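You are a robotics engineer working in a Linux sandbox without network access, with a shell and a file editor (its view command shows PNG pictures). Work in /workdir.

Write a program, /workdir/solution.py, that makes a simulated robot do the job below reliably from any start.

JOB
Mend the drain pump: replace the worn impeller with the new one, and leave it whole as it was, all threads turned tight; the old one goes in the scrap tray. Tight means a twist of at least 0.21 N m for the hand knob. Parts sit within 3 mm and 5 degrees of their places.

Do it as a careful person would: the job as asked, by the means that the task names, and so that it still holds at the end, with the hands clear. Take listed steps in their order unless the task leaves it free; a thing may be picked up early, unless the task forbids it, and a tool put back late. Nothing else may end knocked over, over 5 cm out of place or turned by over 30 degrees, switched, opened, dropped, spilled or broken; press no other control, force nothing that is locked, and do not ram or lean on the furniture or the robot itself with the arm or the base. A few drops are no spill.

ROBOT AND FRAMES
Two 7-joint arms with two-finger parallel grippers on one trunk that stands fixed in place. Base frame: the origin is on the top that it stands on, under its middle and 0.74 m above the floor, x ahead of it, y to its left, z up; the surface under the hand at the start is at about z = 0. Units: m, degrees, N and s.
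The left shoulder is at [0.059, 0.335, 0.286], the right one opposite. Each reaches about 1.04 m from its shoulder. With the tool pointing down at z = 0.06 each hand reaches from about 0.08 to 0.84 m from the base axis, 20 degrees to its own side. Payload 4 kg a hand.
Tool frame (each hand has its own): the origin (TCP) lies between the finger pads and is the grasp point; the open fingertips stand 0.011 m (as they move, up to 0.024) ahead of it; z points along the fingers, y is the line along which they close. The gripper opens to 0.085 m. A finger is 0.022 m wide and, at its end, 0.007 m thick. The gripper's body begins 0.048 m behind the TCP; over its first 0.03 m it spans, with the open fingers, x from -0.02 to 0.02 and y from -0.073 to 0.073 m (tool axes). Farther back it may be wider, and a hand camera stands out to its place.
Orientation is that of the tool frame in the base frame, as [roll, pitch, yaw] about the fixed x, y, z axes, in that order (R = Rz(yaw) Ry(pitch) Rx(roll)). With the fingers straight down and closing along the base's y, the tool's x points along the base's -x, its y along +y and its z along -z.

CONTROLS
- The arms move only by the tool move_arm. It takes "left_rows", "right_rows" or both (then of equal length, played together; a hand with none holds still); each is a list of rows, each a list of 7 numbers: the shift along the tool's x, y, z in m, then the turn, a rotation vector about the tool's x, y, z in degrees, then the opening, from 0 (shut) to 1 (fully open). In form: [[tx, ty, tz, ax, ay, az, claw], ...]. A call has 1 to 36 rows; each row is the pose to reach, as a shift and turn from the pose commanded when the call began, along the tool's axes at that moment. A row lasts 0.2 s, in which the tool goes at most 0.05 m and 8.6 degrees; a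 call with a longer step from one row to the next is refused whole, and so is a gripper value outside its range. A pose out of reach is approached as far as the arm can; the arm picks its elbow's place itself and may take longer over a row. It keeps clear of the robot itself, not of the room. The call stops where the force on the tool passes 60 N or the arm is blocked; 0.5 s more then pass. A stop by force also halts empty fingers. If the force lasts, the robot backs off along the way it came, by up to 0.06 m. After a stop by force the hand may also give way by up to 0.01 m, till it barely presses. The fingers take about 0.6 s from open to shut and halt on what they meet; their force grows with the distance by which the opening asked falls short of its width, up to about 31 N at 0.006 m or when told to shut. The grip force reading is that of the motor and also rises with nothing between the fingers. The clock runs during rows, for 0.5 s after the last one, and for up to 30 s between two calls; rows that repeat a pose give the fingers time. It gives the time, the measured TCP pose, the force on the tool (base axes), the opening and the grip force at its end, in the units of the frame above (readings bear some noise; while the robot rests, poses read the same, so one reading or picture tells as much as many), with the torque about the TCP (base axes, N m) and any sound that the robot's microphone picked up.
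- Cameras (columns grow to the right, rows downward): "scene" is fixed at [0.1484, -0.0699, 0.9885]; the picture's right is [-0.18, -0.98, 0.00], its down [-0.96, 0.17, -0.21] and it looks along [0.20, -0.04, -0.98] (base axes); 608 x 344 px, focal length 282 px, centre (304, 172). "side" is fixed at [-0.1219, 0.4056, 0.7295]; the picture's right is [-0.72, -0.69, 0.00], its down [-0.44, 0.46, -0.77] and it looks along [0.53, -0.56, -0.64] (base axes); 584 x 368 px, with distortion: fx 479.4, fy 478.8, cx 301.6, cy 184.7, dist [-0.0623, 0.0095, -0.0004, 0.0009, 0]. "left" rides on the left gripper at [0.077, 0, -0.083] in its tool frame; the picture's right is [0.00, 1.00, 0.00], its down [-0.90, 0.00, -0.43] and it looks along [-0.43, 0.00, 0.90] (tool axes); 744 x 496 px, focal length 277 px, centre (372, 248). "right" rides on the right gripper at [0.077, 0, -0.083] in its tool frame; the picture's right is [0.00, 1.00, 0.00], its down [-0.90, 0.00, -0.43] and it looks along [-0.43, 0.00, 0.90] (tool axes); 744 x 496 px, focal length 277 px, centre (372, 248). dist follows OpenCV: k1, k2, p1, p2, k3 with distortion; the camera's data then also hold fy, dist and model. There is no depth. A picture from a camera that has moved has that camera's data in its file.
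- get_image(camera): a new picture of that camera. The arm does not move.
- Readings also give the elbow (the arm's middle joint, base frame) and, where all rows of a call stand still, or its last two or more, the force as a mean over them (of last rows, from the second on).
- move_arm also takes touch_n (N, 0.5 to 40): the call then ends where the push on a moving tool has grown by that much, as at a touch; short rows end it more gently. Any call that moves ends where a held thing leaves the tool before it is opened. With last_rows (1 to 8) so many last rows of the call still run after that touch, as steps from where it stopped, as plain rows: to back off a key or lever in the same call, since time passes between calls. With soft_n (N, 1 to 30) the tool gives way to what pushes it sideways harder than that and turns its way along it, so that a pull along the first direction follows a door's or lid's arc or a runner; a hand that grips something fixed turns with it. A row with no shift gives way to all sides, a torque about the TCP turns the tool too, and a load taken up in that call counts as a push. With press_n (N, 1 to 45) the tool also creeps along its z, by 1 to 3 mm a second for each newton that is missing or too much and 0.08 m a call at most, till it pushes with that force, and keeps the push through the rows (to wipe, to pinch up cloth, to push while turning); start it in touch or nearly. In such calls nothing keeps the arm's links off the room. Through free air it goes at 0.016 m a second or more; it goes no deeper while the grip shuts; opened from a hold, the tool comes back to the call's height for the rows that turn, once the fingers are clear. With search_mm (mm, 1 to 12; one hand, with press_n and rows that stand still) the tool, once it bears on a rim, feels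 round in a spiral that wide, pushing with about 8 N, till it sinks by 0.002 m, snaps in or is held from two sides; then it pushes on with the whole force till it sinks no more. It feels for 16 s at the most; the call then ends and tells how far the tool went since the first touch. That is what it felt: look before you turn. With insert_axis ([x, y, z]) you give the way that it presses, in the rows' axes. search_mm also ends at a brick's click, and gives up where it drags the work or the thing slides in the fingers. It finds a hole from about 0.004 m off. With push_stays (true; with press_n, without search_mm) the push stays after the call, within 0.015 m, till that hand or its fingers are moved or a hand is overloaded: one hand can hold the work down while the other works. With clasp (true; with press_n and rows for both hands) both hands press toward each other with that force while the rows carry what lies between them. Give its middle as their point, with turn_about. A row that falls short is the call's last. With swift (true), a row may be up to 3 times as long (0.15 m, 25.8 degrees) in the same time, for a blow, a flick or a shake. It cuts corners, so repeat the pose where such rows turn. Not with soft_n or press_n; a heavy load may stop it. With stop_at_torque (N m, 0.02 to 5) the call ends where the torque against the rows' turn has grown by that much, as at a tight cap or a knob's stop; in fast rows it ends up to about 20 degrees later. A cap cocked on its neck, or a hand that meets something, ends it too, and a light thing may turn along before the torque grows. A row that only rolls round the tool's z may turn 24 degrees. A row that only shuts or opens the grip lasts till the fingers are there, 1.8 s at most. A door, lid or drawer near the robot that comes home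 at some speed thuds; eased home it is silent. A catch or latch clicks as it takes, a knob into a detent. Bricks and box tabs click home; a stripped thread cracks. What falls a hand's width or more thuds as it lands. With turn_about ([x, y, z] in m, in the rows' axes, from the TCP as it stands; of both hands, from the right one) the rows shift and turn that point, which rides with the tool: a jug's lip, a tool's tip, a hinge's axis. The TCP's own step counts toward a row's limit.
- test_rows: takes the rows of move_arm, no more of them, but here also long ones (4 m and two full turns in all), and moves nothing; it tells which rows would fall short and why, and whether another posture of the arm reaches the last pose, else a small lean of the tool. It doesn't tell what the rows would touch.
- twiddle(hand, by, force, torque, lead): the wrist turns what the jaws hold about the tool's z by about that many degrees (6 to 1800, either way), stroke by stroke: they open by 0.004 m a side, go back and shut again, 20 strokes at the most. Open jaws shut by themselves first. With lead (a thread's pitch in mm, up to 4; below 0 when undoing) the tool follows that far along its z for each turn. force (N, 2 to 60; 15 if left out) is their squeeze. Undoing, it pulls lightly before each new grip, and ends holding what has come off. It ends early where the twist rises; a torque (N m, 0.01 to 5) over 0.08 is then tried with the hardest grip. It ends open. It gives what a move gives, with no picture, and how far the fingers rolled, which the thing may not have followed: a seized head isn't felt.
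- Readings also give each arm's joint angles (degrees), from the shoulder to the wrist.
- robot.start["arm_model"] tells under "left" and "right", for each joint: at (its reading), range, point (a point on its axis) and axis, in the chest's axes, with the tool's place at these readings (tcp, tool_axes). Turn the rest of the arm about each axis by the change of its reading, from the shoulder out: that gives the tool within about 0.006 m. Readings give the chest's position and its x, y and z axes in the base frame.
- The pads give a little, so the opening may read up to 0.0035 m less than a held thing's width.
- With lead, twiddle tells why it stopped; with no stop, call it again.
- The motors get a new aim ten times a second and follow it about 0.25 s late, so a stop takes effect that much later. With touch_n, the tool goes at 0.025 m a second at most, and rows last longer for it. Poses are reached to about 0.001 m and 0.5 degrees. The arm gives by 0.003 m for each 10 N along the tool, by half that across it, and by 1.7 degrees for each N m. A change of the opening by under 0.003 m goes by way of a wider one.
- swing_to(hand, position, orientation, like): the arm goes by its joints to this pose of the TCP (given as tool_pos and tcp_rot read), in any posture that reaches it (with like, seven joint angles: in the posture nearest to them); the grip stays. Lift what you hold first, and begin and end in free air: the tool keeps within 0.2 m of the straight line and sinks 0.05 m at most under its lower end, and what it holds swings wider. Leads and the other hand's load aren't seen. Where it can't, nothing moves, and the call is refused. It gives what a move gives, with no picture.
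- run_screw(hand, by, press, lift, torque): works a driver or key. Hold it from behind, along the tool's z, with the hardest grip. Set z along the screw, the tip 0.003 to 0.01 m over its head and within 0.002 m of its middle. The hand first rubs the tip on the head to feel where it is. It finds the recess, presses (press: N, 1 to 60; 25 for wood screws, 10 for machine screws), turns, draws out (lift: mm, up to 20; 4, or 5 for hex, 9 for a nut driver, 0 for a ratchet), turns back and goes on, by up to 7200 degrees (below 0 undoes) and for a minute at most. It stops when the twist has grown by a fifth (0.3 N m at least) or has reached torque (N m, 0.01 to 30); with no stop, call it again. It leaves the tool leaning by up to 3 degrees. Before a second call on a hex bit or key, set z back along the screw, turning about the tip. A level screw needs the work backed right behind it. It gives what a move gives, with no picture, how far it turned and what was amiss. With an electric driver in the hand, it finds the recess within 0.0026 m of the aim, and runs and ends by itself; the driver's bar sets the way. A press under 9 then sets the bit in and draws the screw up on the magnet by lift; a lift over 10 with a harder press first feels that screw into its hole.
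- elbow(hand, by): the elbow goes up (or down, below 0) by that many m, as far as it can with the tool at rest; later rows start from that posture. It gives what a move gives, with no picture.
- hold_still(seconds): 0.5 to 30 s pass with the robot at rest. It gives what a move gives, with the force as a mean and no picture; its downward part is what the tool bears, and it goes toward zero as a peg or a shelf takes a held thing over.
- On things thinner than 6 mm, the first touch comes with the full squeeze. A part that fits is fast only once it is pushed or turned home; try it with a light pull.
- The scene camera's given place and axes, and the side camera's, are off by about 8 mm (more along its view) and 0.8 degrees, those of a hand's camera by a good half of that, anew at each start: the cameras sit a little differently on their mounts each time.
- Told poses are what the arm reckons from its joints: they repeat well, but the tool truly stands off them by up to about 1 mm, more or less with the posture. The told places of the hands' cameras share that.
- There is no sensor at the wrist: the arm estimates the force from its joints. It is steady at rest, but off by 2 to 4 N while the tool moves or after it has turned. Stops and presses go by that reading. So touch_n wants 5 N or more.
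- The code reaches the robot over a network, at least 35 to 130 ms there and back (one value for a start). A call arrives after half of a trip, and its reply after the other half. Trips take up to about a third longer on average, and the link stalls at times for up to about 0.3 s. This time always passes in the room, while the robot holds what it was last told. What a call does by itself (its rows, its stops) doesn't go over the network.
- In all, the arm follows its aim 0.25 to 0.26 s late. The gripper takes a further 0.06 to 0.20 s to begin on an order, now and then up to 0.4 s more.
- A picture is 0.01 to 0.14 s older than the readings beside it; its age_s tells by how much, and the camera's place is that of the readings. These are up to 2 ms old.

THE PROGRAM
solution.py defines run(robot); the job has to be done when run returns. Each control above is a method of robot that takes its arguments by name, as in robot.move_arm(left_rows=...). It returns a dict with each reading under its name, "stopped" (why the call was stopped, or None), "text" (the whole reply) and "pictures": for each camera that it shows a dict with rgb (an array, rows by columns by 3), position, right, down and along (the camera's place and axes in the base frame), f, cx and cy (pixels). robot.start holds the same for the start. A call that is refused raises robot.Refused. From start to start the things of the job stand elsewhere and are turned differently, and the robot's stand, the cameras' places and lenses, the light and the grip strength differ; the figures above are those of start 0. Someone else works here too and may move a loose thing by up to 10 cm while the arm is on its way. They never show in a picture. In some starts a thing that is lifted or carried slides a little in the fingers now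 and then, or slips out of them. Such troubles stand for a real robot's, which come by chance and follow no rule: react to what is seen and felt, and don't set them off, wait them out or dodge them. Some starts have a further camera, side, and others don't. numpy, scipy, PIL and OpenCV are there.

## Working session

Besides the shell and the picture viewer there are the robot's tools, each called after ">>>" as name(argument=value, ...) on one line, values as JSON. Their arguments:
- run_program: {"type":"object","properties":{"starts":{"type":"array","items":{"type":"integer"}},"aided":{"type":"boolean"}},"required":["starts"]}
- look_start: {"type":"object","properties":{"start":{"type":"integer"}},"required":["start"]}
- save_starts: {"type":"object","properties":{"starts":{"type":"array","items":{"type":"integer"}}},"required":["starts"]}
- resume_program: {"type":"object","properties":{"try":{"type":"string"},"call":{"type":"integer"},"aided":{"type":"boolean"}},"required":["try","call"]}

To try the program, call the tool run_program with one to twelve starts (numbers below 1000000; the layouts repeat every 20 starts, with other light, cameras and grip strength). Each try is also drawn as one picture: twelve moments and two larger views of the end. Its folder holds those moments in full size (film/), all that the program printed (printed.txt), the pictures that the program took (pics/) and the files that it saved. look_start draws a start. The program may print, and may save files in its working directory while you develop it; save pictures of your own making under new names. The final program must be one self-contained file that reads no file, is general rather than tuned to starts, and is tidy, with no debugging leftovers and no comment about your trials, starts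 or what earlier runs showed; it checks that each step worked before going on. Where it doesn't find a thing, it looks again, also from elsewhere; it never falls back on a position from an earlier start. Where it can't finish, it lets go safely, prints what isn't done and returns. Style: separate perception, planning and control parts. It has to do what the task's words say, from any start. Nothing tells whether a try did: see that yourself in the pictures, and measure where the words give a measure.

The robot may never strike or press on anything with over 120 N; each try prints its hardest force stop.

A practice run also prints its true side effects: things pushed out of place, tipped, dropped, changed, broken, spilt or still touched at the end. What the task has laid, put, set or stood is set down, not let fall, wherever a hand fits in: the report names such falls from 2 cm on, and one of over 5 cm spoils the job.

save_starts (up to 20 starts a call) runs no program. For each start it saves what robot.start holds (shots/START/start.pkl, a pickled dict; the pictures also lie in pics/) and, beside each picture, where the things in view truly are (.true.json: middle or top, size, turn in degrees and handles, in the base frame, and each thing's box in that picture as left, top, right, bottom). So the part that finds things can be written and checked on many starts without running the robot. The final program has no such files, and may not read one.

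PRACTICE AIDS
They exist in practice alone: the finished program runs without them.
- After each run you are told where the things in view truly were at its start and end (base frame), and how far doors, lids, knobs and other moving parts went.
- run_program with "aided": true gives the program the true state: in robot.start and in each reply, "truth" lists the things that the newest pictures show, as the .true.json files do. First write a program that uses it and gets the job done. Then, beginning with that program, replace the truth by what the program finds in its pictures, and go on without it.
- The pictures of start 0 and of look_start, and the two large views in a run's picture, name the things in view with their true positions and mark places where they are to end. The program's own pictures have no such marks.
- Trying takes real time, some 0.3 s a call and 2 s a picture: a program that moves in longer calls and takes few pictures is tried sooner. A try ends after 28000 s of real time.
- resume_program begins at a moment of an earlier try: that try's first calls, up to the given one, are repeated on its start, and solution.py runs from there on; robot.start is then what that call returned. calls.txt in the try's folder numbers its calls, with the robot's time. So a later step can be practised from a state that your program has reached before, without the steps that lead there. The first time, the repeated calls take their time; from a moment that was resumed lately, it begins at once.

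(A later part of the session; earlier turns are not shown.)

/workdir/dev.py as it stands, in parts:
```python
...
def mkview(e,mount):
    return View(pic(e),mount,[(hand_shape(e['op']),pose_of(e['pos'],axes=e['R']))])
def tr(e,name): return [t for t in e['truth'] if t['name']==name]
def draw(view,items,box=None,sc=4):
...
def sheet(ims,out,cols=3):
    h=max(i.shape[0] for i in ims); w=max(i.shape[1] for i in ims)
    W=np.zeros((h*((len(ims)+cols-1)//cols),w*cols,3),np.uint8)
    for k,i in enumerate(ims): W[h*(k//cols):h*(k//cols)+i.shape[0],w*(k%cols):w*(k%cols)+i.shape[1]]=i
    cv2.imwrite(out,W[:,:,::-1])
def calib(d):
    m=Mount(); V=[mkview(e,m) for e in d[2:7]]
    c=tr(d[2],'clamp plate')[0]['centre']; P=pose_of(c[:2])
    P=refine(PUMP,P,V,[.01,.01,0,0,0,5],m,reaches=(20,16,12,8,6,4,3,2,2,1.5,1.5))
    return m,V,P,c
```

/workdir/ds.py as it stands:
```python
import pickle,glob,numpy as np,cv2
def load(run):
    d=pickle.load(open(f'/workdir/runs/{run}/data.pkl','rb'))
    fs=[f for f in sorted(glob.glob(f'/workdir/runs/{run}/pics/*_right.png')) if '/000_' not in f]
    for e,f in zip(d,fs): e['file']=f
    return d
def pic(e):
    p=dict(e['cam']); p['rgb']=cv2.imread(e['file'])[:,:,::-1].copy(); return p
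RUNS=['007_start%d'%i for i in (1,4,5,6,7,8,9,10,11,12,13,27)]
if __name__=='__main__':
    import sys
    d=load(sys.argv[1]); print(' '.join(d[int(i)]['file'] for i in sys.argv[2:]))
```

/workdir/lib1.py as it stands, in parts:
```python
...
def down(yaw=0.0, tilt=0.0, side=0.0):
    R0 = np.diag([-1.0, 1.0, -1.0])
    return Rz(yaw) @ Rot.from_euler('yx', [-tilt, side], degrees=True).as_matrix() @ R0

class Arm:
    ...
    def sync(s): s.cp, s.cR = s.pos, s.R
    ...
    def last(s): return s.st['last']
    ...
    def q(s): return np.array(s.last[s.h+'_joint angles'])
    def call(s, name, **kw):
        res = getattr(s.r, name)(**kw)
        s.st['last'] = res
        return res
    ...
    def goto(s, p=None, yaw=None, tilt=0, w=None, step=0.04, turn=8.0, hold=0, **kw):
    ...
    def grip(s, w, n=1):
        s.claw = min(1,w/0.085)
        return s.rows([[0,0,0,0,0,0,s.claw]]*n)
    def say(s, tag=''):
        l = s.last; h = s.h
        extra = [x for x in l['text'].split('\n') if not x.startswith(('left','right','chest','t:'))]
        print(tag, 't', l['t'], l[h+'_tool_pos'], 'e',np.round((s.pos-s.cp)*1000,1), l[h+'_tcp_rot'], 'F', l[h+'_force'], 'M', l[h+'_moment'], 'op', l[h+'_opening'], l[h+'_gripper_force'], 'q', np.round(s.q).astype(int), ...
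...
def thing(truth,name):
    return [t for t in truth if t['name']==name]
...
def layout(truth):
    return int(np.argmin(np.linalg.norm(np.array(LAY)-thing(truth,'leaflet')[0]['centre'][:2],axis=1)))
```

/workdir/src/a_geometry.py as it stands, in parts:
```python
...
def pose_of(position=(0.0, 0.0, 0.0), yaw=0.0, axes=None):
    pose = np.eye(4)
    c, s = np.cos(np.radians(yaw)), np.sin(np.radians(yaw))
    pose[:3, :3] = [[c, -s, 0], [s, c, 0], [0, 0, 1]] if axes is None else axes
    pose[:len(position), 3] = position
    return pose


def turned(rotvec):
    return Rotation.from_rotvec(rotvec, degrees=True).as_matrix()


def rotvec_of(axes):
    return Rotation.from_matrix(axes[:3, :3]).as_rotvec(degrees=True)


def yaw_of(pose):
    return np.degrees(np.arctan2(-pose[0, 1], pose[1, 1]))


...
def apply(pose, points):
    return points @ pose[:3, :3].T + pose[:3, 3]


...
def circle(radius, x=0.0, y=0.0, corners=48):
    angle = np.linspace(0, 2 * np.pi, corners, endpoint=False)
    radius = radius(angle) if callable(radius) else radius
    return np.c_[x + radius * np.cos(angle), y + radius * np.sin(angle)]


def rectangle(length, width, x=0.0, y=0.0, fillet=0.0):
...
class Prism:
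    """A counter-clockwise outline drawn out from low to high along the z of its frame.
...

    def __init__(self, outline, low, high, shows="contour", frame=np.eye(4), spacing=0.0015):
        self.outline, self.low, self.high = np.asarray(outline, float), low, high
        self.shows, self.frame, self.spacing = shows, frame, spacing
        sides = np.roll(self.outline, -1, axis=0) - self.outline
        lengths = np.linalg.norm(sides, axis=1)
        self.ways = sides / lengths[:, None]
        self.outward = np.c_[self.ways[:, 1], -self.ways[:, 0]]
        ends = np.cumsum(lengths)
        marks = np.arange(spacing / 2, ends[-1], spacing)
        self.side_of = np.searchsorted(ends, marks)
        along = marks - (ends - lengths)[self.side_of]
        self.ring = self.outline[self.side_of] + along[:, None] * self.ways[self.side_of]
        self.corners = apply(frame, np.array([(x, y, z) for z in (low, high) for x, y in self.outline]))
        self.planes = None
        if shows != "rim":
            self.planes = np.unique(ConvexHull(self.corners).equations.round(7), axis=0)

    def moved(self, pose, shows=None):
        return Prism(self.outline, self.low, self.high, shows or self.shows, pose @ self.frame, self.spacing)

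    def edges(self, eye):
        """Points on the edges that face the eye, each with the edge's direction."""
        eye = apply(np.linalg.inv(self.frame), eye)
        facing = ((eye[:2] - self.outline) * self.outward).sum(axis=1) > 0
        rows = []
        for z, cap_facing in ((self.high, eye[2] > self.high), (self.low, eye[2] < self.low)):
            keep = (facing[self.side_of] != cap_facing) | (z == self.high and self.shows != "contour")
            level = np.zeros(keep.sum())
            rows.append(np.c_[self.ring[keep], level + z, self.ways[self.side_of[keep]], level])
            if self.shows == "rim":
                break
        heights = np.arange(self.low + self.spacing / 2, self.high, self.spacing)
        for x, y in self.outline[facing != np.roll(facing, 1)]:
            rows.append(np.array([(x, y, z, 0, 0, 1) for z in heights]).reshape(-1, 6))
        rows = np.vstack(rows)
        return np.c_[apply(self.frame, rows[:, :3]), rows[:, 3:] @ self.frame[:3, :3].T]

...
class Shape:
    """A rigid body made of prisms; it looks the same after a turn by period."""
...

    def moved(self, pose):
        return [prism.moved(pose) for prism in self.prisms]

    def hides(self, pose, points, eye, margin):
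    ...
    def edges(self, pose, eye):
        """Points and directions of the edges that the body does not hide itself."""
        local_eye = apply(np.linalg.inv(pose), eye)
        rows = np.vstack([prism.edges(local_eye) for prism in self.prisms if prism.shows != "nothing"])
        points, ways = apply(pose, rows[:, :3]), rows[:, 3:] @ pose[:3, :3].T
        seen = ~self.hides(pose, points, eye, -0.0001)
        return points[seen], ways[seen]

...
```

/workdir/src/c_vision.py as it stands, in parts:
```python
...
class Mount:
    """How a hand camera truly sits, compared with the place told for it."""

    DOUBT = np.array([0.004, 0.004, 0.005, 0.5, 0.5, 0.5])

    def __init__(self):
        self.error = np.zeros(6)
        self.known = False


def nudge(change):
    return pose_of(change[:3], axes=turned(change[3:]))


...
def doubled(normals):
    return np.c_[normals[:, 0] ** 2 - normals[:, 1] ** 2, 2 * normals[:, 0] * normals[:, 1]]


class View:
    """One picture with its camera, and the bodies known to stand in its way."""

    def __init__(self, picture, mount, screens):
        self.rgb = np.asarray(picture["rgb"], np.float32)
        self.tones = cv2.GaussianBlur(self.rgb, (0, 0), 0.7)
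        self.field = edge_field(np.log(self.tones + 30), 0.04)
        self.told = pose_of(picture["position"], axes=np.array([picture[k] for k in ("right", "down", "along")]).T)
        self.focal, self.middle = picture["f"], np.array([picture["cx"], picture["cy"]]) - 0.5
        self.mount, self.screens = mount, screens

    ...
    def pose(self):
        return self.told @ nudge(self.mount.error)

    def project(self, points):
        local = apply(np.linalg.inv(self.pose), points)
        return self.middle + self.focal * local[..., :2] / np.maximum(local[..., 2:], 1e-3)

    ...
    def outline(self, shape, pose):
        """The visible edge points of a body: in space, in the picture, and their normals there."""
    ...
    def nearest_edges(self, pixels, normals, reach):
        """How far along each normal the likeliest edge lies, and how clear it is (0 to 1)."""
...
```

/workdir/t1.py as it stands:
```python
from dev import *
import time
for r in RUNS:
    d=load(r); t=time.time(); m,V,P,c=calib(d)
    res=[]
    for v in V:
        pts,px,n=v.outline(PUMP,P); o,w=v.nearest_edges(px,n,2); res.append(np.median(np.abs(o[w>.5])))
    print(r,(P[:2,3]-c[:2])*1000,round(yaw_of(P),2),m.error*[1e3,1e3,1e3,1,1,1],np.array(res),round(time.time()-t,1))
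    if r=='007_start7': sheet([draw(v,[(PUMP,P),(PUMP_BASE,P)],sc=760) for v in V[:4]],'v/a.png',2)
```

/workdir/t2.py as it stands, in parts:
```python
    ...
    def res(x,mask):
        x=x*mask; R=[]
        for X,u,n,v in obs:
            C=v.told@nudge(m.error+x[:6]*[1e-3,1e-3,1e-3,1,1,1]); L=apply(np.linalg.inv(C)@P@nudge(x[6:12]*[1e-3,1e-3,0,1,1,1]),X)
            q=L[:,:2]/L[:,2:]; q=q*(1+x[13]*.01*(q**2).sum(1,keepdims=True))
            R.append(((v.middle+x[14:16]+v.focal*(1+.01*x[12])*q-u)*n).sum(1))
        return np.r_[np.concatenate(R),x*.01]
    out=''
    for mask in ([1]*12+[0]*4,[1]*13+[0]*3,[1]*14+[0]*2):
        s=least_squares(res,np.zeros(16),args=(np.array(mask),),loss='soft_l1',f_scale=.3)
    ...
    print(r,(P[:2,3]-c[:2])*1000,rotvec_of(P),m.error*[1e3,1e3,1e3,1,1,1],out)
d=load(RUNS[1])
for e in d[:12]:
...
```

```bash
cd /workdir && python3 - <<'E'
import re
s=open('src/c_vision.py').read()
s=s.replace('''    """How a hand camera truly sits, compared with the place told for it."""

    DOUBT = np.array([0.004, 0.004, 0.005, 0.5, 0.5, 0.5])

    def __init__(self):
        self.error = np.zeros(6)
''','''    """How a camera sits on its hand: the told place in the tool frame, and that place's error."""

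    DOUBT = np.array([0.004, 0.004, 0.007, 0.5, 0.5, 0.5])

    def __init__(self, picture, tool):
        axes = np.array([picture[key] for key in ("right", "down", "along")]).T
        self.told = np.linalg.inv(tool) @ pose_of(picture["position"], axes=turned(rotvec_of(axes)))
        self.error = np.zeros(6)
''')
s=s.replace('def __init__(self, picture, mount, screens):','def __init__(self, picture, tool, mount, screens):')
s=s.replace('''        self.told = pose_of(picture["position"], axes=np.array([picture[k] for k in ("right", "down", "along")]).T)
''','')
s=s.replace('self.mount, self.screens = mount, screens','self.tool, self.mount, self.screens = tool, mount, screens')
s=s.replace('return self.told @ nudge(self.mount.error)','return self.tool @ self.mount.told @ nudge(self.mount.error)')
open('src/c_vision.py','w').write(s)
s=open('dev.py').read()
s=s.replace("return View(pic(e),mount,[","return View(pic(e),pose_of(e['pos'],axes=e['R']),mount,[").replace("m=Mount();","m=Mount(d[0]['cam'],pose_of(d[0]['pos'],axes=d[0]['R']));")
open('dev.py','w').write(s)
s=open('t2.py').read()
s=s.replace("C=v.told@","C=v.tool@m.told@").split('d=load(RUNS[1])')[0].replace("[1]*14+[0]*2)","[1]*14+[0]*2,[1]*16)")
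open('t2.py','w').write(s)
E
python3 t1.py; python3 t2.py
```

```text
007_start1 [ 0.07 -0.14] 0.3 [ 1.54 -0.32 -6.18 -0.73 -0.02 -0.14] [0.38 0.55 0.6  0.44 0.66] 0.6
007_start4 [ 0.16 -0.05] 0.6 [-3.    2.61 -9.9  -0.83 -0.31  0.07] [0.34 0.5  0.55 0.38 0.49] 0.9
007_start5 [ 0.1  -0.06] 0.27 [-2.78 -2.17  2.7  -0.39  0.13 -0.2 ] [0.25 0.36 0.51 0.29 0.41] 0.5
007_start6 [-0.1  -0.06] -0.09 [-1.58 -1.9  -3.53 -0.57 -0.   -0.09] [0.34 0.46 0.53 0.4  0.57] 0.5
007_start7 [-0.64  0.66] 0.26 [ 2.4  -2.91 -9.53 -0.77 -0.61 -0.1 ] [0.31 0.35 0.4  0.34 0.37] 0.5
007_start8 [-0.45 -0.39] 0.16 [-3.3  -3.07  5.19 -0.81  2.67  0.95] [0.43 0.71 0.94 0.68 0.68] 0.5
007_start9 [0.05 1.05] 0.05 [-2.99 -1.5  -6.09 -1.26 -0.14 -0.1 ] [0.33 0.48 0.56 0.37 0.57] 0.6
007_start10 [ 0.   -0.11] 0.3 [0.14 5.43 4.12 0.03 0.34 0.  ] [0.56 0.28 0.47 0.52 0.5 ] 0.6
007_start11 [-0.01  0.51] -0.14 [-2.88 -0.75  2.79 -0.74  0.31 -0.2 ] [0.29 0.41 0.52 0.3  0.4 ] 0.5
007_start12 [-0.1  -0.03] -0.15 [-3.69 -2.22 -5.47 -0.59  0.07 -0.04] [0.33 0.45 0.49 0.37 0.4 ] 0.5
007_start13 [-0.23  0.32] 0.07 [-1.52 -2.   -2.25 -0.81  0.18  0.1 ] [0.26 0.32 0.43 0.27 0.43] 0.5
007_start27 [-0.02  0.37] -0.16 [-0.33 -0.86 -0.01 -0.68 -0.28 -0.37] [0.33 0.44 0.42 0.39 0.42] 0.5
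007_start1 [ 0.03 -0.21] [-0.05  0.02  0.29] [ 1.62 -0.43 -6.22 -0.76 -0.04 -0.14]  | 0.498 [] | 0.483 [3.64] | 0.501 [ 3.23 -3.72] | 0.501 [ 3.7  -7.76  0.01  7.21]
007_start4 [ 0.17 -0.23] [-0.1  -0.01  0.6 ] [-2.94  2.62 -9.91 -0.83 -0.33  0.06]  | 0.447 [] | 0.440 [4.07] | 0.442 [ 3.75 -1.42] | 0.438 [ 4.72 -4.85 -0.67  6.76]
007_start5 [ 0.27 -0.16] [-0.04 -0.09  0.2 ] [-2.68 -2.1   2.72 -0.36  0.09 -0.15]  | 0.354 [] | 0.349 [2.18] | 0.349 [2.18 0.01] | 0.347 [ 2.45 -0.5  -1.89  1.23]
007_start6 [-0.   -0.23] [-0.09 -0.05 -0.15] [-1.41 -1.87 -3.54 -0.55 -0.05 -0.06]  | 0.456 [] | 0.456 [2.1] | 0.466 [ 1.76 -3.18] | 0.467 [ 2.41 -5.39 -2.13  4.47]
007_start7 [-0.84  0.73] [0.04 0.11 0.29] [ 2.34 -2.81 -9.51 -0.74 -0.59 -0.11]  | 0.360 [] | 0.364 [1.69] | 0.360 [ 1.42 -3.17] | 0.349 [ 1.09 -2.05 -2.32 -2.03]
007_start8 [-0.35 -0.82] [-0.3  -0.06  0.32] [-1.93 -2.88  5.45 -0.74  2.26  0.75]  | 0.618 [] | 0.592 [2.08] | 0.597 [ 2.01 -0.32] | 0.570 [ 2.32 -2.46 -2.89  3.26]
007_start9 [-0.27  0.93] [-0.07  0.18  0.01] [-2.81 -1.28 -6.05 -1.19 -0.19 -0.09]  | 0.466 [] | 0.465 [3.27] | 0.465 [3.28 0.05] | 0.479 [ 3.98 -2.93 -3.1   6.03]
007_start10 [ 0.1  -0.08] [ 0.01 -0.05  0.24] [ 0.19  4.16  4.77 -0.45  0.33  0.07]  | 0.406 [] | 0.400 [1.56] | 0.400 [1.56 0.  ] | 0.395 [ 2.55 -2.33 -0.15  5.58]
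007_start11 [-0.06  0.67] [ 0.09  0.03 -0.07] [-2.98 -0.74  2.81 -0.74  0.35 -0.25]  | 0.372 [] | 0.380 [1.27] | 0.379 [ 1.25 -0.17] | 0.359 [ 1.9  -2.17  0.5   4.65]
007_start12 [ 0.03 -0.09] [-0.03 -0.08 -0.14] [-3.68 -2.3  -5.5  -0.6   0.06 -0.06]  | 0.420 [] | 0.407 [2.31] | 0.400 [ 2.03 -2.68] | 0.402 [ 1.85 -2.06 -0.23 -1.09]
007_start13 [-0.27  0.22] [-0.05  0.02  0.01] [-1.43 -1.96 -2.22 -0.79  0.15  0.15]  | 0.350 [] | 0.347 [2.48] | 0.347 [2.49 0.04] | 0.339 [ 3.01 -1.36 -0.55  2.92]
007_start27 [0.18 0.3 ] [-0.04 -0.11 -0.2 ] [-0.29 -0.98 -0.02 -0.71 -0.29 -0.35]  | 0.387 [] | 0.389 [1.51] | 0.392 [ 1.2  -1.79] | 0.387 [ 1.79 -3.83 -0.64  4.28]
```

```bash
cd /workdir && python3 - <<'E'
s=open('src/a_geometry.py').read()
s=s.replace('''frame=np.eye(4), spacing=0.0015):
        self.outline, self.low, self.high = np.asarray(outline, float), low, high
        self.shows, self.frame, self.spacing = shows, frame, spacing
''','''frame=np.eye(4), spacing=0.0015, fillet=0.0):
        self.outline, self.low, self.high = np.asarray(outline, float), low, high
        self.shows, self.frame, self.spacing, self.fillet = shows, frame, spacing, fillet
''')
s=s.replace('''    def moved(self, pose, shows=None):
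        return Prism(self.outline, self.low, self.high, shows or self.shows, pose @ self.frame, self.spacing)
''','''    def moved(self, pose):
        return Prism(self.outline, self.low, self.high, self.shows, pose @ self.frame, self.spacing, self.fillet)
''')
s=s.replace('''        for z, cap_facing in ((self.high, eye[2] > self.high), (self.low, eye[2] < self.low)):
            keep = (facing[self.side_of] != cap_facing) | (z == self.high and self.shows != "contour")
            level = np.zeros(keep.sum())
            rows.append(np.c_[self.ring[keep], level + z, self.ways[self.side_of[keep]], level])
''','''        for z, up in ((self.high, 1), (self.low, -1)):
            level = np.zeros(len(self.ring))
            points, ways = np.c_[self.ring, level + z], np.c_[self.ways[self.side_of], level]
            contour = facing[self.side_of] != (up * (eye[2] - z) > 0)
            corner = np.c_[self.outward[self.side_of], level + up]
            across = np.cross(ways, eye - points)
            across *= (np.sign((across * corner).sum(axis=1)) / np.linalg.norm(across, axis=1))[:, None]
            points += self.fillet * (np.where(contour[:, None], across, corner / np.sqrt(2)) - corner)
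            rows.append(np.c_[points, ways][contour | (up > 0 and self.shows != "contour")])
''')
open('src/a_geometry.py','w').write(s)
E
cat > shapefit.py <<'E'
from dev import *
from scipy.spatial import cKDTree
def observe(v,shape,P,reach):
    pts,px,n=v.outline(shape,P); o,w=v.nearest_edges(px,n,reach); k=w>.3
    return (px+o[:,None]*n)[k],n[k],w[k]
def resid(v,shape,P,ob):
    eye=apply(np.linalg.inv(P),v.pose[:3,3])
    rows=np.vstack([p.edges(eye) for p in shape.prisms if p.shows!='nothing'])
    X=apply(P,rows[:,:3]); W=rows[:,3:]@P[:3,:3].T
    px=v.project(X); t=v.project(X+1e-4*W)-px; t/=np.linalg.norm(t,axis=1,keepdims=True); n=np.c_[t[:,1],-t[:,0]]
    u,n0,w,X0=ob
    j=cKDTree(np.c_[rows[:,:3],.002*doubled(n)]).query(np.c_[X0,.002*doubled(n0)])[1]
    return ((px[j]-u)*n[j]).sum(1)*np.sign((n[j]*n0).sum(1))
def obs(v,shape,P,reach):
    pts,px,n=v.outline(shape,P); o,w=v.nearest_edges(px,n,reach); k=w>.3
    return (px+o[:,None]*n)[k],n[k],w[k],apply(np.linalg.inv(P),pts[k])
def shapefit(build,par,groups,reaches,doubt,cam=True,sig=1.0):
    """groups: list of [mount, views, pose]"""
    keys=list(par); p0=np.array([par[k] for k in keys],float); p=p0.copy()
    for reach in reaches:
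        mk=lambda p:build({k:x*1e-3 for k,x in zip(keys,p)})
        S=mk(p); Sd=[mk(p+.02*np.eye(len(p))[i]) for i in range(len(p))]
        H=np.eye(len(p))/sig**2; g=-(p-p0)/sig**2; back=[]; allr=[]
        for G in groups:
            m,V,P=G; Js=[];Jl=[];R=[];W=[]
            sc=np.r_[doubt,Mount.DOUBT*cam]
            for v in V:
                v.focal=277+ (p[keys.index('f')] if 'f' in keys else 0)
                ob=obs(v,S,P,reach); r=resid(v,S,P,ob)
                J=np.array([(resid(v,s,P,ob)-r)/.02 for s in Sd]).T
                if 'f' in keys: v.focal+=.02; J[:,keys.index('f')]=(resid(v,S,P,ob)-r)/.02; v.focal-=.02
                L=[]
                for i in range(12):
                    x=np.eye(12)[i]*sc*.001; e=m.error.copy(); m.error=e+x[6:]
                    L.append((resid(v,S,P@nudge(x[:6]),ob)-r)/.001 if sc[i] else r*0); m.error=e
                w=ob[2]/(1+(3*r/reach)**2)**2*(np.abs(J).max(1)<8)
                Js.append(J);Jl.append(np.array(L).T);R.append(r);W.append(w)
            Js,Jl,R,W=np.vstack(Js),np.vstack(Jl),np.concatenate(R),np.concatenate(W)
            A=np.linalg.inv(Jl.T@(W[:,None]*Jl)+np.eye(12)); B=Jl.T@(W[:,None]*Js); b=-Jl.T@(W*R)
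            H+=Js.T@(W[:,None]*Js)-B.T@A@B; g+=-Js.T@(W*R)-B.T@A@b; back.append((A,B,b,sc)); allr.append(np.median(np.abs(R)))
        dp=np.linalg.solve(H,g); p+=dp
        for G,(A,B,b,sc) in zip(groups,back):
            x=sc*(A@(b-B@dp)); G[2]=G[2]@nudge(x[:6]); G[0].error=G[0].error+x[6:]
        print(reach,round(np.median(allr),3),{k:round(float(x),2) for k,x in zip(keys,p)},flush=True)
    return mk(p)
E
cat > t4.py <<'E'
from shapefit import *
def build(q):
    knob=Shape([Prism(circle(lambda a: q['ka']+q['kb']*np.cos(5*a)+q['kc']*np.cos(10*a), corners=60), q['kz'], 0.025, fillet=q['kf'])])
    pl=Shape([Prism(rectangle(0.044, 0.128), 0.0, 0.004, spacing=0.002,fillet=q['pf'])]+[Prism(rectangle(q['ft'], q['fl'], x=s*(0.022-q['ft']/2)), 0.002, 0.016, spacing=0.002,fillet=q['ff']) for s in (1,-1)])
    ho=Shape([Prism(circle(q['hr']), 0.0, 0.042,fillet=q['hf']),Prism(circle(q['tr']), 0.038, 0.072,fillet=q['tf']),Prism(circle(q['br']), 0.072, q['bz'], "rim", spacing=0.001),Prism(circle(q['or'], y=q['oz']), -q['ol'], -0.025, frame=ALONG_X)])
    base=Prism(rectangle(q['bw'], q['bl'],x=q['bx'], fillet=q['bf']), q['b0'], 0.058, spacing=0.003,fillet=q['be'])
    return Shape(pl.moved(pose_of((0,0,.1)))+ho.moved(pose_of((0,0,.058)))+[base]+knob.moved(pose_of((0,.046,.104),-90))+knob.moved(pose_of((0,-.046,.104),-90)))
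par=dict(f=0,ka=14.6,kb=1.4,kc=0,kz=13,kf=1,pf=.7,ft=3,fl=50,ff=.7,hr=29,hf=1,tr=12,tf=.7,br=8.5,bz=72,oz=20,ol=56,bw=78,bl=116,bx=-4,bf=12,b0=50,be=1,**{'or':9})
G=[]
for r in RUNS:
    m,V,P,c=calib(load(r)); G.append([m,V,P])
S=shapefit(build,par,G,(5,4,3,2,2,1.5),[.01,.01,0,0,0,5])
for r,(m,V,P) in zip(RUNS,G): print(r,P[:2,3]*1000,round(yaw_of(P),2),m.error*[1e3,1e3,1e3,1,1,1])
m,V,P=G[4]; sheet([draw(v,[(S,P)],sc=760) for v in V[:4]],'v/a.png',2)
E
time python3 t4.py
```

```text
5 0.503 {'f': -1.19, 'ka': 14.89, 'kb': 1.13, 'kc': 0.16, 'kz': 11.99, 'kf': 1.14, 'pf': 0.32, 'ft': 2.05, 'fl': 51.19, 'ff': -0.7, 'hr': 29.35, 'hf': 0.91, 'tr': 12.16, 'tf': 2.93, 'br': 8.33, 'bz': 72.1, 'oz': 18.07, 'ol': 56.08, 'bw': 78.9, 'bl': 115.74, 'bx': -4.16, 'bf': 11.49, 'b0': 51.16, 'be': 0.81, 'or': 8.97}
4 0.359 {'f': -1.57, 'ka': 14.9, 'kb': 1.15, 'kc': 0.17, 'kz': 11.69, 'kf': 1.03, 'pf': 0.35, 'ft': 2.21, 'fl': 51.26, 'ff': -0.75, 'hr': 29.43, 'hf': 1.21, 'tr': 12.2, 'tf': 1.58, 'br': 8.3, 'bz': 72.12, 'oz': 17.53, 'ol': 56.08, 'bw': 79.45, 'bl': 115.65, 'bx': -4.18, 'bf': 11.76, 'b0': 53.0, 'be': 0.61, 'or': 8.97}
3 0.336 {'f': -2.26, 'ka': 14.88, 'kb': 1.17, 'kc': 0.17, 'kz': 11.52, 'kf': 1.01, 'pf': 0.4, 'ft': 2.31, 'fl': 51.3, 'ff': -0.79, 'hr': 29.48, 'hf': 1.08, 'tr': 12.19, 'tf': 2.24, 'br': 8.29, 'bz': 72.15, 'oz': 17.2, 'ol': 56.13, 'bw': 79.77, 'bl': 115.92, 'bx': -4.12, 'bf': 12.02, 'b0': 53.22, 'be': 0.85, 'or': 8.99}
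2 0.313 {'f': -2.12, 'ka': 14.87, 'kb': 1.2, 'kc': 0.16, 'kz': 11.52, 'kf': 0.93, 'pf': 0.44, 'ft': 2.34, 'fl': 51.36, 'ff': -0.87, 'hr': 29.47, 'hf': 1.13, 'tr': 12.18, 'tf': 1.39, 'br': 8.29, 'bz': 72.13, 'oz': 17.19, 'ol': 56.1, 'bw': 79.54, 'bl': 115.71, 'bx': -4.14, 'bf': 11.76, 'b0': 52.58, 'be': 0.79, 'or': 9.0}
2 0.309 {'f': -2.08, 'ka': 14.86, 'kb': 1.22, 'kc': 0.15, 'kz': 11.47, 'kf': 0.88, 'pf': 0.45, 'ft': 2.35, 'fl': 51.39, 'ff': -0.94, 'hr': 29.47, 'hf': 1.11, 'tr': 12.18, 'tf': 1.84, 'br': 8.28, 'bz': 72.12, 'oz': 17.14, 'ol': 56.09, 'bw': 79.62, 'bl': 115.77, 'bx': -4.13, 'bf': 11.9, 'b0': 52.81, 'be': 0.66, 'or': 9.0}
1.5 0.299 {'f': -1.84, 'ka': 14.84, 'kb': 1.24, 'kc': 0.14, 'kz': 11.45, 'kf': 0.81, 'pf': 0.47, 'ft': 2.34, 'fl': 51.42, 'ff': -1.05, 'hr': 29.47, 'hf': 1.04, 'tr': 12.17, 'tf': 1.45, 'br': 8.28, 'bz': 72.13, 'oz': 17.08, 'ol': 56.08, 'bw': 79.64, 'bl': 115.76, 'bx': -4.09, 'bf': 11.9, 'b0': 52.59, 'be': 0.59, 'or': 9.01}
007_start1 [325.05  99.84] 0.01 [ 1.57  1.6  -4.17 -0.03 -0.04  0.08]
007_start4 [325.19  49.96] 0.06 [-2.81  4.08 -7.95 -0.29 -0.39  0.48]
007_start5 [225.12 149.91] 0.69 [-2.97 -0.49  4.55  0.22  0.18 -0.56]
007_start6 [274.91 149.97] 0.47 [-2.08 -0.02 -1.64  0.11  0.15 -0.52]
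007_start7 [324.39 100.64] 0.28 [ 2.47 -1.37 -7.69 -0.23 -0.63 -0.05]
007_start8 [324.47 149.55] 1.07 [-4.43 -3.1   6.49 -0.79  3.14  0.03]
007_start9 [324.96 150.99] 1.0 [-4.6  -0.31 -4.41 -0.83  0.37 -0.83]
007_start10 [224.97 149.88] 0.19 [ 0.07  4.34  6.36 -0.38  0.37  0.1 ]
007_start11 [324.97 100.49] 0.35 [-3.41  1.09  4.76 -0.07  0.49 -0.75]
007_start12 [324.9   99.92] 0.28 [-4.29 -1.28 -3.93 -0.27  0.25 -0.47]
007_start13 [324.8   50.35] 0.04 [-1.46 -0.48 -0.39 -0.26  0.17  0.15]
007_start27 [324.99 100.34] 0.27 [-0.94  0.35  1.55 -0.23 -0.08 -0.78]
real	0m45.865s
user	0m48.291s
sys	0m0.811s
```

View /workdir/v/a.png

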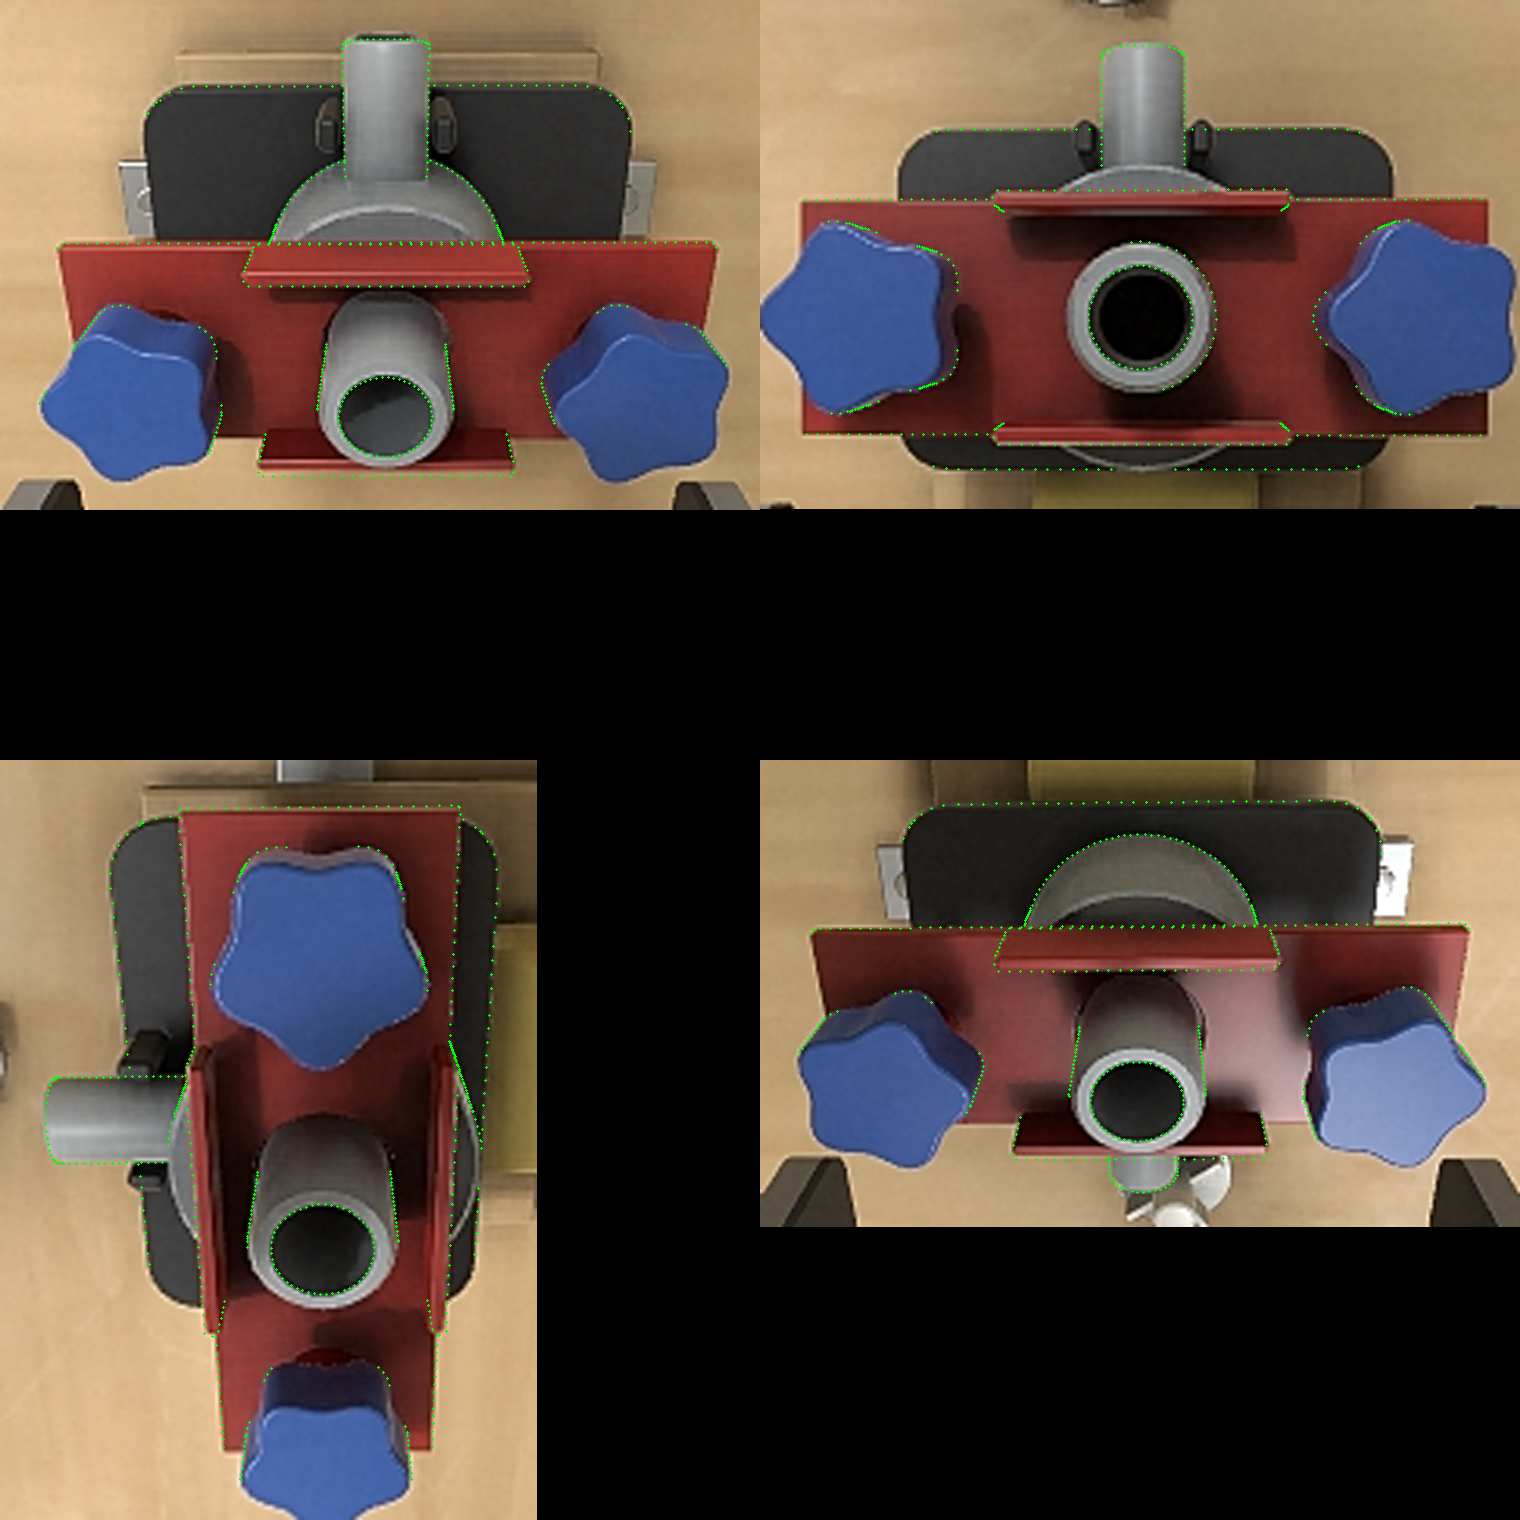

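```bash
cd /workdir && grep -n "test_rows" e*.py | head; grep -rh -i "row" runs/003_start0/printed.txt runs/004_start*/printed.txt | cut -c1-400 | head -20; python3 -c "
import pickle
S=pickle.load(open('shots/5/start.pkl','rb'))
import pprint; pprint.pprint(S['arm_model'],width=200)"
```

```text
row 1 steps farther than a row can; nothing moved
row 1 steps farther than a row can; nothing moved
row 1 steps farther than a row can; nothing moved
row 1 steps farther than a row can; nothing moved
row 1 steps farther than a row can; nothing moved
row 1 steps farther than a row can; nothing moved
{'left': {'at': [17.6, 11.2, 51.58, 95.25, -8.86, 77.77, -144.68],
          'axis': [[0.0, 0.0, -1.0], [0.3024, 0.9532, 0.0], [0.1851, -0.0587, 0.981], [-0.5446, 0.8248, 0.1521], [0.7977, 0.5654, -0.21], [-0.578, 0.816, 0.0015], [0.0007, 0.0023, -1.0]],
          'point': [[0.06, 0.33, -0.1283], [0.0616, 0.3351, 0.0], [0.1025, 0.3288, 0.2064], [0.1449, 0.3112, 0.4118], [0.3146, 0.4238, 0.3671], [0.3992, 0.4836, 0.3448], [0.3994, 0.4838, 0.1774]],
          'range': [[-175.0, 175.0], [-126.0, 126.0], [-175.0, 175.0], [2.0, 145.0], [-175.0, 175.0], [-117.0, 117.0], [-175.0, 175.0]],
          'slides': [False, False, False, False, False, False, False],
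          'tcp': [0.3995, 0.4841, 0.0353],
          'tool_axes': [[-1.0, 0.0002, -0.0007], [0.0002, 1.0, 0.0023], [0.0007, 0.0023, -1.0]]},
 'right': {'at': [47.95, 21.26, 1.18, 72.03, -0.41, 86.75, 133.23],
           'axis': [[0.0, 0.0, 1.0], [-0.7426, 0.6697, 0.0], [-0.2429, -0.2693, -0.9319], [-0.7296, 0.6838, -0.0075], [-0.683, -0.7281, 0.0573], [-0.7293, 0.6841, -0.0003], [0.0002, 0.0006, 1.0]],
           'point': [[0.06, -0.33, -0.1283], [0.064, -0.3336, 0.0], [0.1198, -0.2812, 0.1961], [0.1663, -0.2202, 0.3921], [0.304, -0.0641, 0.3801], [0.3762, 0.0132, 0.374], [0.376, 0.0132, 0.2066]],
           'range': [[-175.0, 175.0], [-126.0, 126.0], [-175.0, 175.0], [2.0, 145.0], [-175.0, 175.0], [-117.0, 117.0], [-175.0, 175.0]],
           'slides': [False, False, False, False, False, False, False],
           'tcp': [0.376, 0.0131, 0.0645],
           'tool_axes': [[-1.0, -0.001, 0.0002], [-0.001, 1.0, -0.0006], [-0.0002, -0.0006, -1.0]]}}
```

```bash
cd /workdir && cat > e7.py <<'E'
import json, sys
def run(robot):
    log=open('log.txt','w'); so=sys.stdout; sys.stdout=log
    try: job(robot)
    except Exception as e:
        import traceback; traceback.print_exc(file=log); print('EXC',repr(e),file=so)
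    finally: sys.stdout=so; log.close(); pickle.dump(DATA,open('data.pkl','wb'))
DATA=[]
def job(robot):
    st={'last':robot.start}
    L,A=Arm(robot,'left',st),Arm(robot,'right',st)
    tr=robot.start['truth']; lay=layout(tr)
    c=np.array(thing(tr,'clamp plate')[0]['centre']); c[2]=0
    def pic(A,tag):
        res=robot.get_image(camera=A.h); p=res['pictures'][A.h]; b=A.pos,A.last[A.h+'_tcp_rot']
        if A.h+'_tool_pos' in res: st['last']=res
        print(tag,b,A.pos,A.last[A.h+'_tcp_rot'])
        DATA.append(dict(tag=tag,cam={k:v for k,v in p.items() if k!='rgb'},pos=A.pos,R=A.R,op=A.opening,truth=res['truth'],hand=A.h))
    def Z(p,z): return np.array([p[0],p[1],z])
    def test(A,poses):
        rows=[[float(v) for v in (*(A.cR.T@(p-A.cp)), *Rot.from_matrix(A.cR.T@R).as_rotvec(degrees=True), 0.4)] for p,R in poses]
        return robot.test_rows(**{A.h+'_rows':rows})
    for H,p in ((L,(0.3,0.17)),(A,(0.3,-0.15))):
        H.goto(Z(p,0.33),hold=2); pic(H,'overview')
    L.goto([0.36,0.47,0.38],yaw=25); L.say('park')
    for yaw,tilt,o in ((0,0,(0,0,0.17)),(0,-25,(0.035,0,0.17)),(-90,0,(0,0,0.18)),(-180,0,(0,0,0.17)),(-270,0,(0,0,0.18)),(-90,0,(0,0,0.27))):
        A.goto(c+o,yaw=yaw,tilt=tilt,hold=2); pic(A,'calib')
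    n=np.array(thing(tr,'new impeller')[0]['centre']); t=np.array(thing(tr,'scrap tray')[0]['centre'])
    for yaw in range(-270,90,45):
        for tilt in (0,-15,15):
            r=test(A,[(Z(n,0.2),down(yaw,tilt)),(Z(n,0.042),down(yaw,tilt))]); print('test',yaw,tilt,{k:v for k,v in r.items() if k!='truth'})
    if lay==0:
        out=[]
        for x in np.arange(0.08,0.5,0.04):
            for y in np.arange(-0.4,0.41,0.04):
                if 0.33<np.hypot(x-.06,y+.335)<0.6 and np.hypot(x-.06,y-.335)>0.28 and x>0.17: continue
                for yaw in (0,-90,-180,-265):
                    out.append((x,y,yaw,test(A,[(Z((x,y),0.2),down(yaw)),(Z((x,y),0.042),down(yaw))])['text']))
        pickle.dump(out,open('reach.pkl','wb'))
    k=c+[0,0.046*(1 if lay%2 else -1),0]
    A.goto(Z(k,0.17),yaw=-234,w=0.039); A.goto(Z(k,0.143),step=0.01)
    def lags(d,n):
        o=[]
        for j in range(n):
            A.goto(yaw=A.yaw+d); o.append((round(float((A.last['right_tcp_rot'][2]-A.yaw)%360-180),1),A.last['right_moment'][2]))
        print('lag',d,o)
    A.grip(0); lags(2,9); lags(9,10); A.goto(yaw=-18,turn=12); A.grip(0.039); A.goto(yaw=-90,turn=12); pic(A,'loose'); print(thing(DATA[-1]['truth'],'hand knob'))
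    r=A.call('twiddle',hand='right',by=400,force=30,torque=[0.25,0.35,0.5][lay%3],lead=1); A.say('twiddle'); pic(A,'twiddled'); print(thing(DATA[-1]['truth'],'hand knob'))
    A.sync(); A.yaw=np.degrees(np.arctan2(-A.R[0,1],A.R[1,1])); A.yaw=(A.yaw+300)%360-300
    A.grip(0); lags(-1,8); lags(-4,8);  pic(A,'forced'); print(thing(DATA[-1]['truth'],'hand knob')); A.grip(0.039); A.goto(Z(k,0.2))
    for name,p in (('tray',t),('new',n)):
        A.goto(Z(p,0.2),yaw=-90,w=0.085,hold=2); pic(A,name)
        A.goto(Z(p,0.17),yaw=0,hold=2); pic(A,name); A.goto(Z(p,0.2))
E
cat lib1.py e7.py > solution.py
```

```text
(no output)
```

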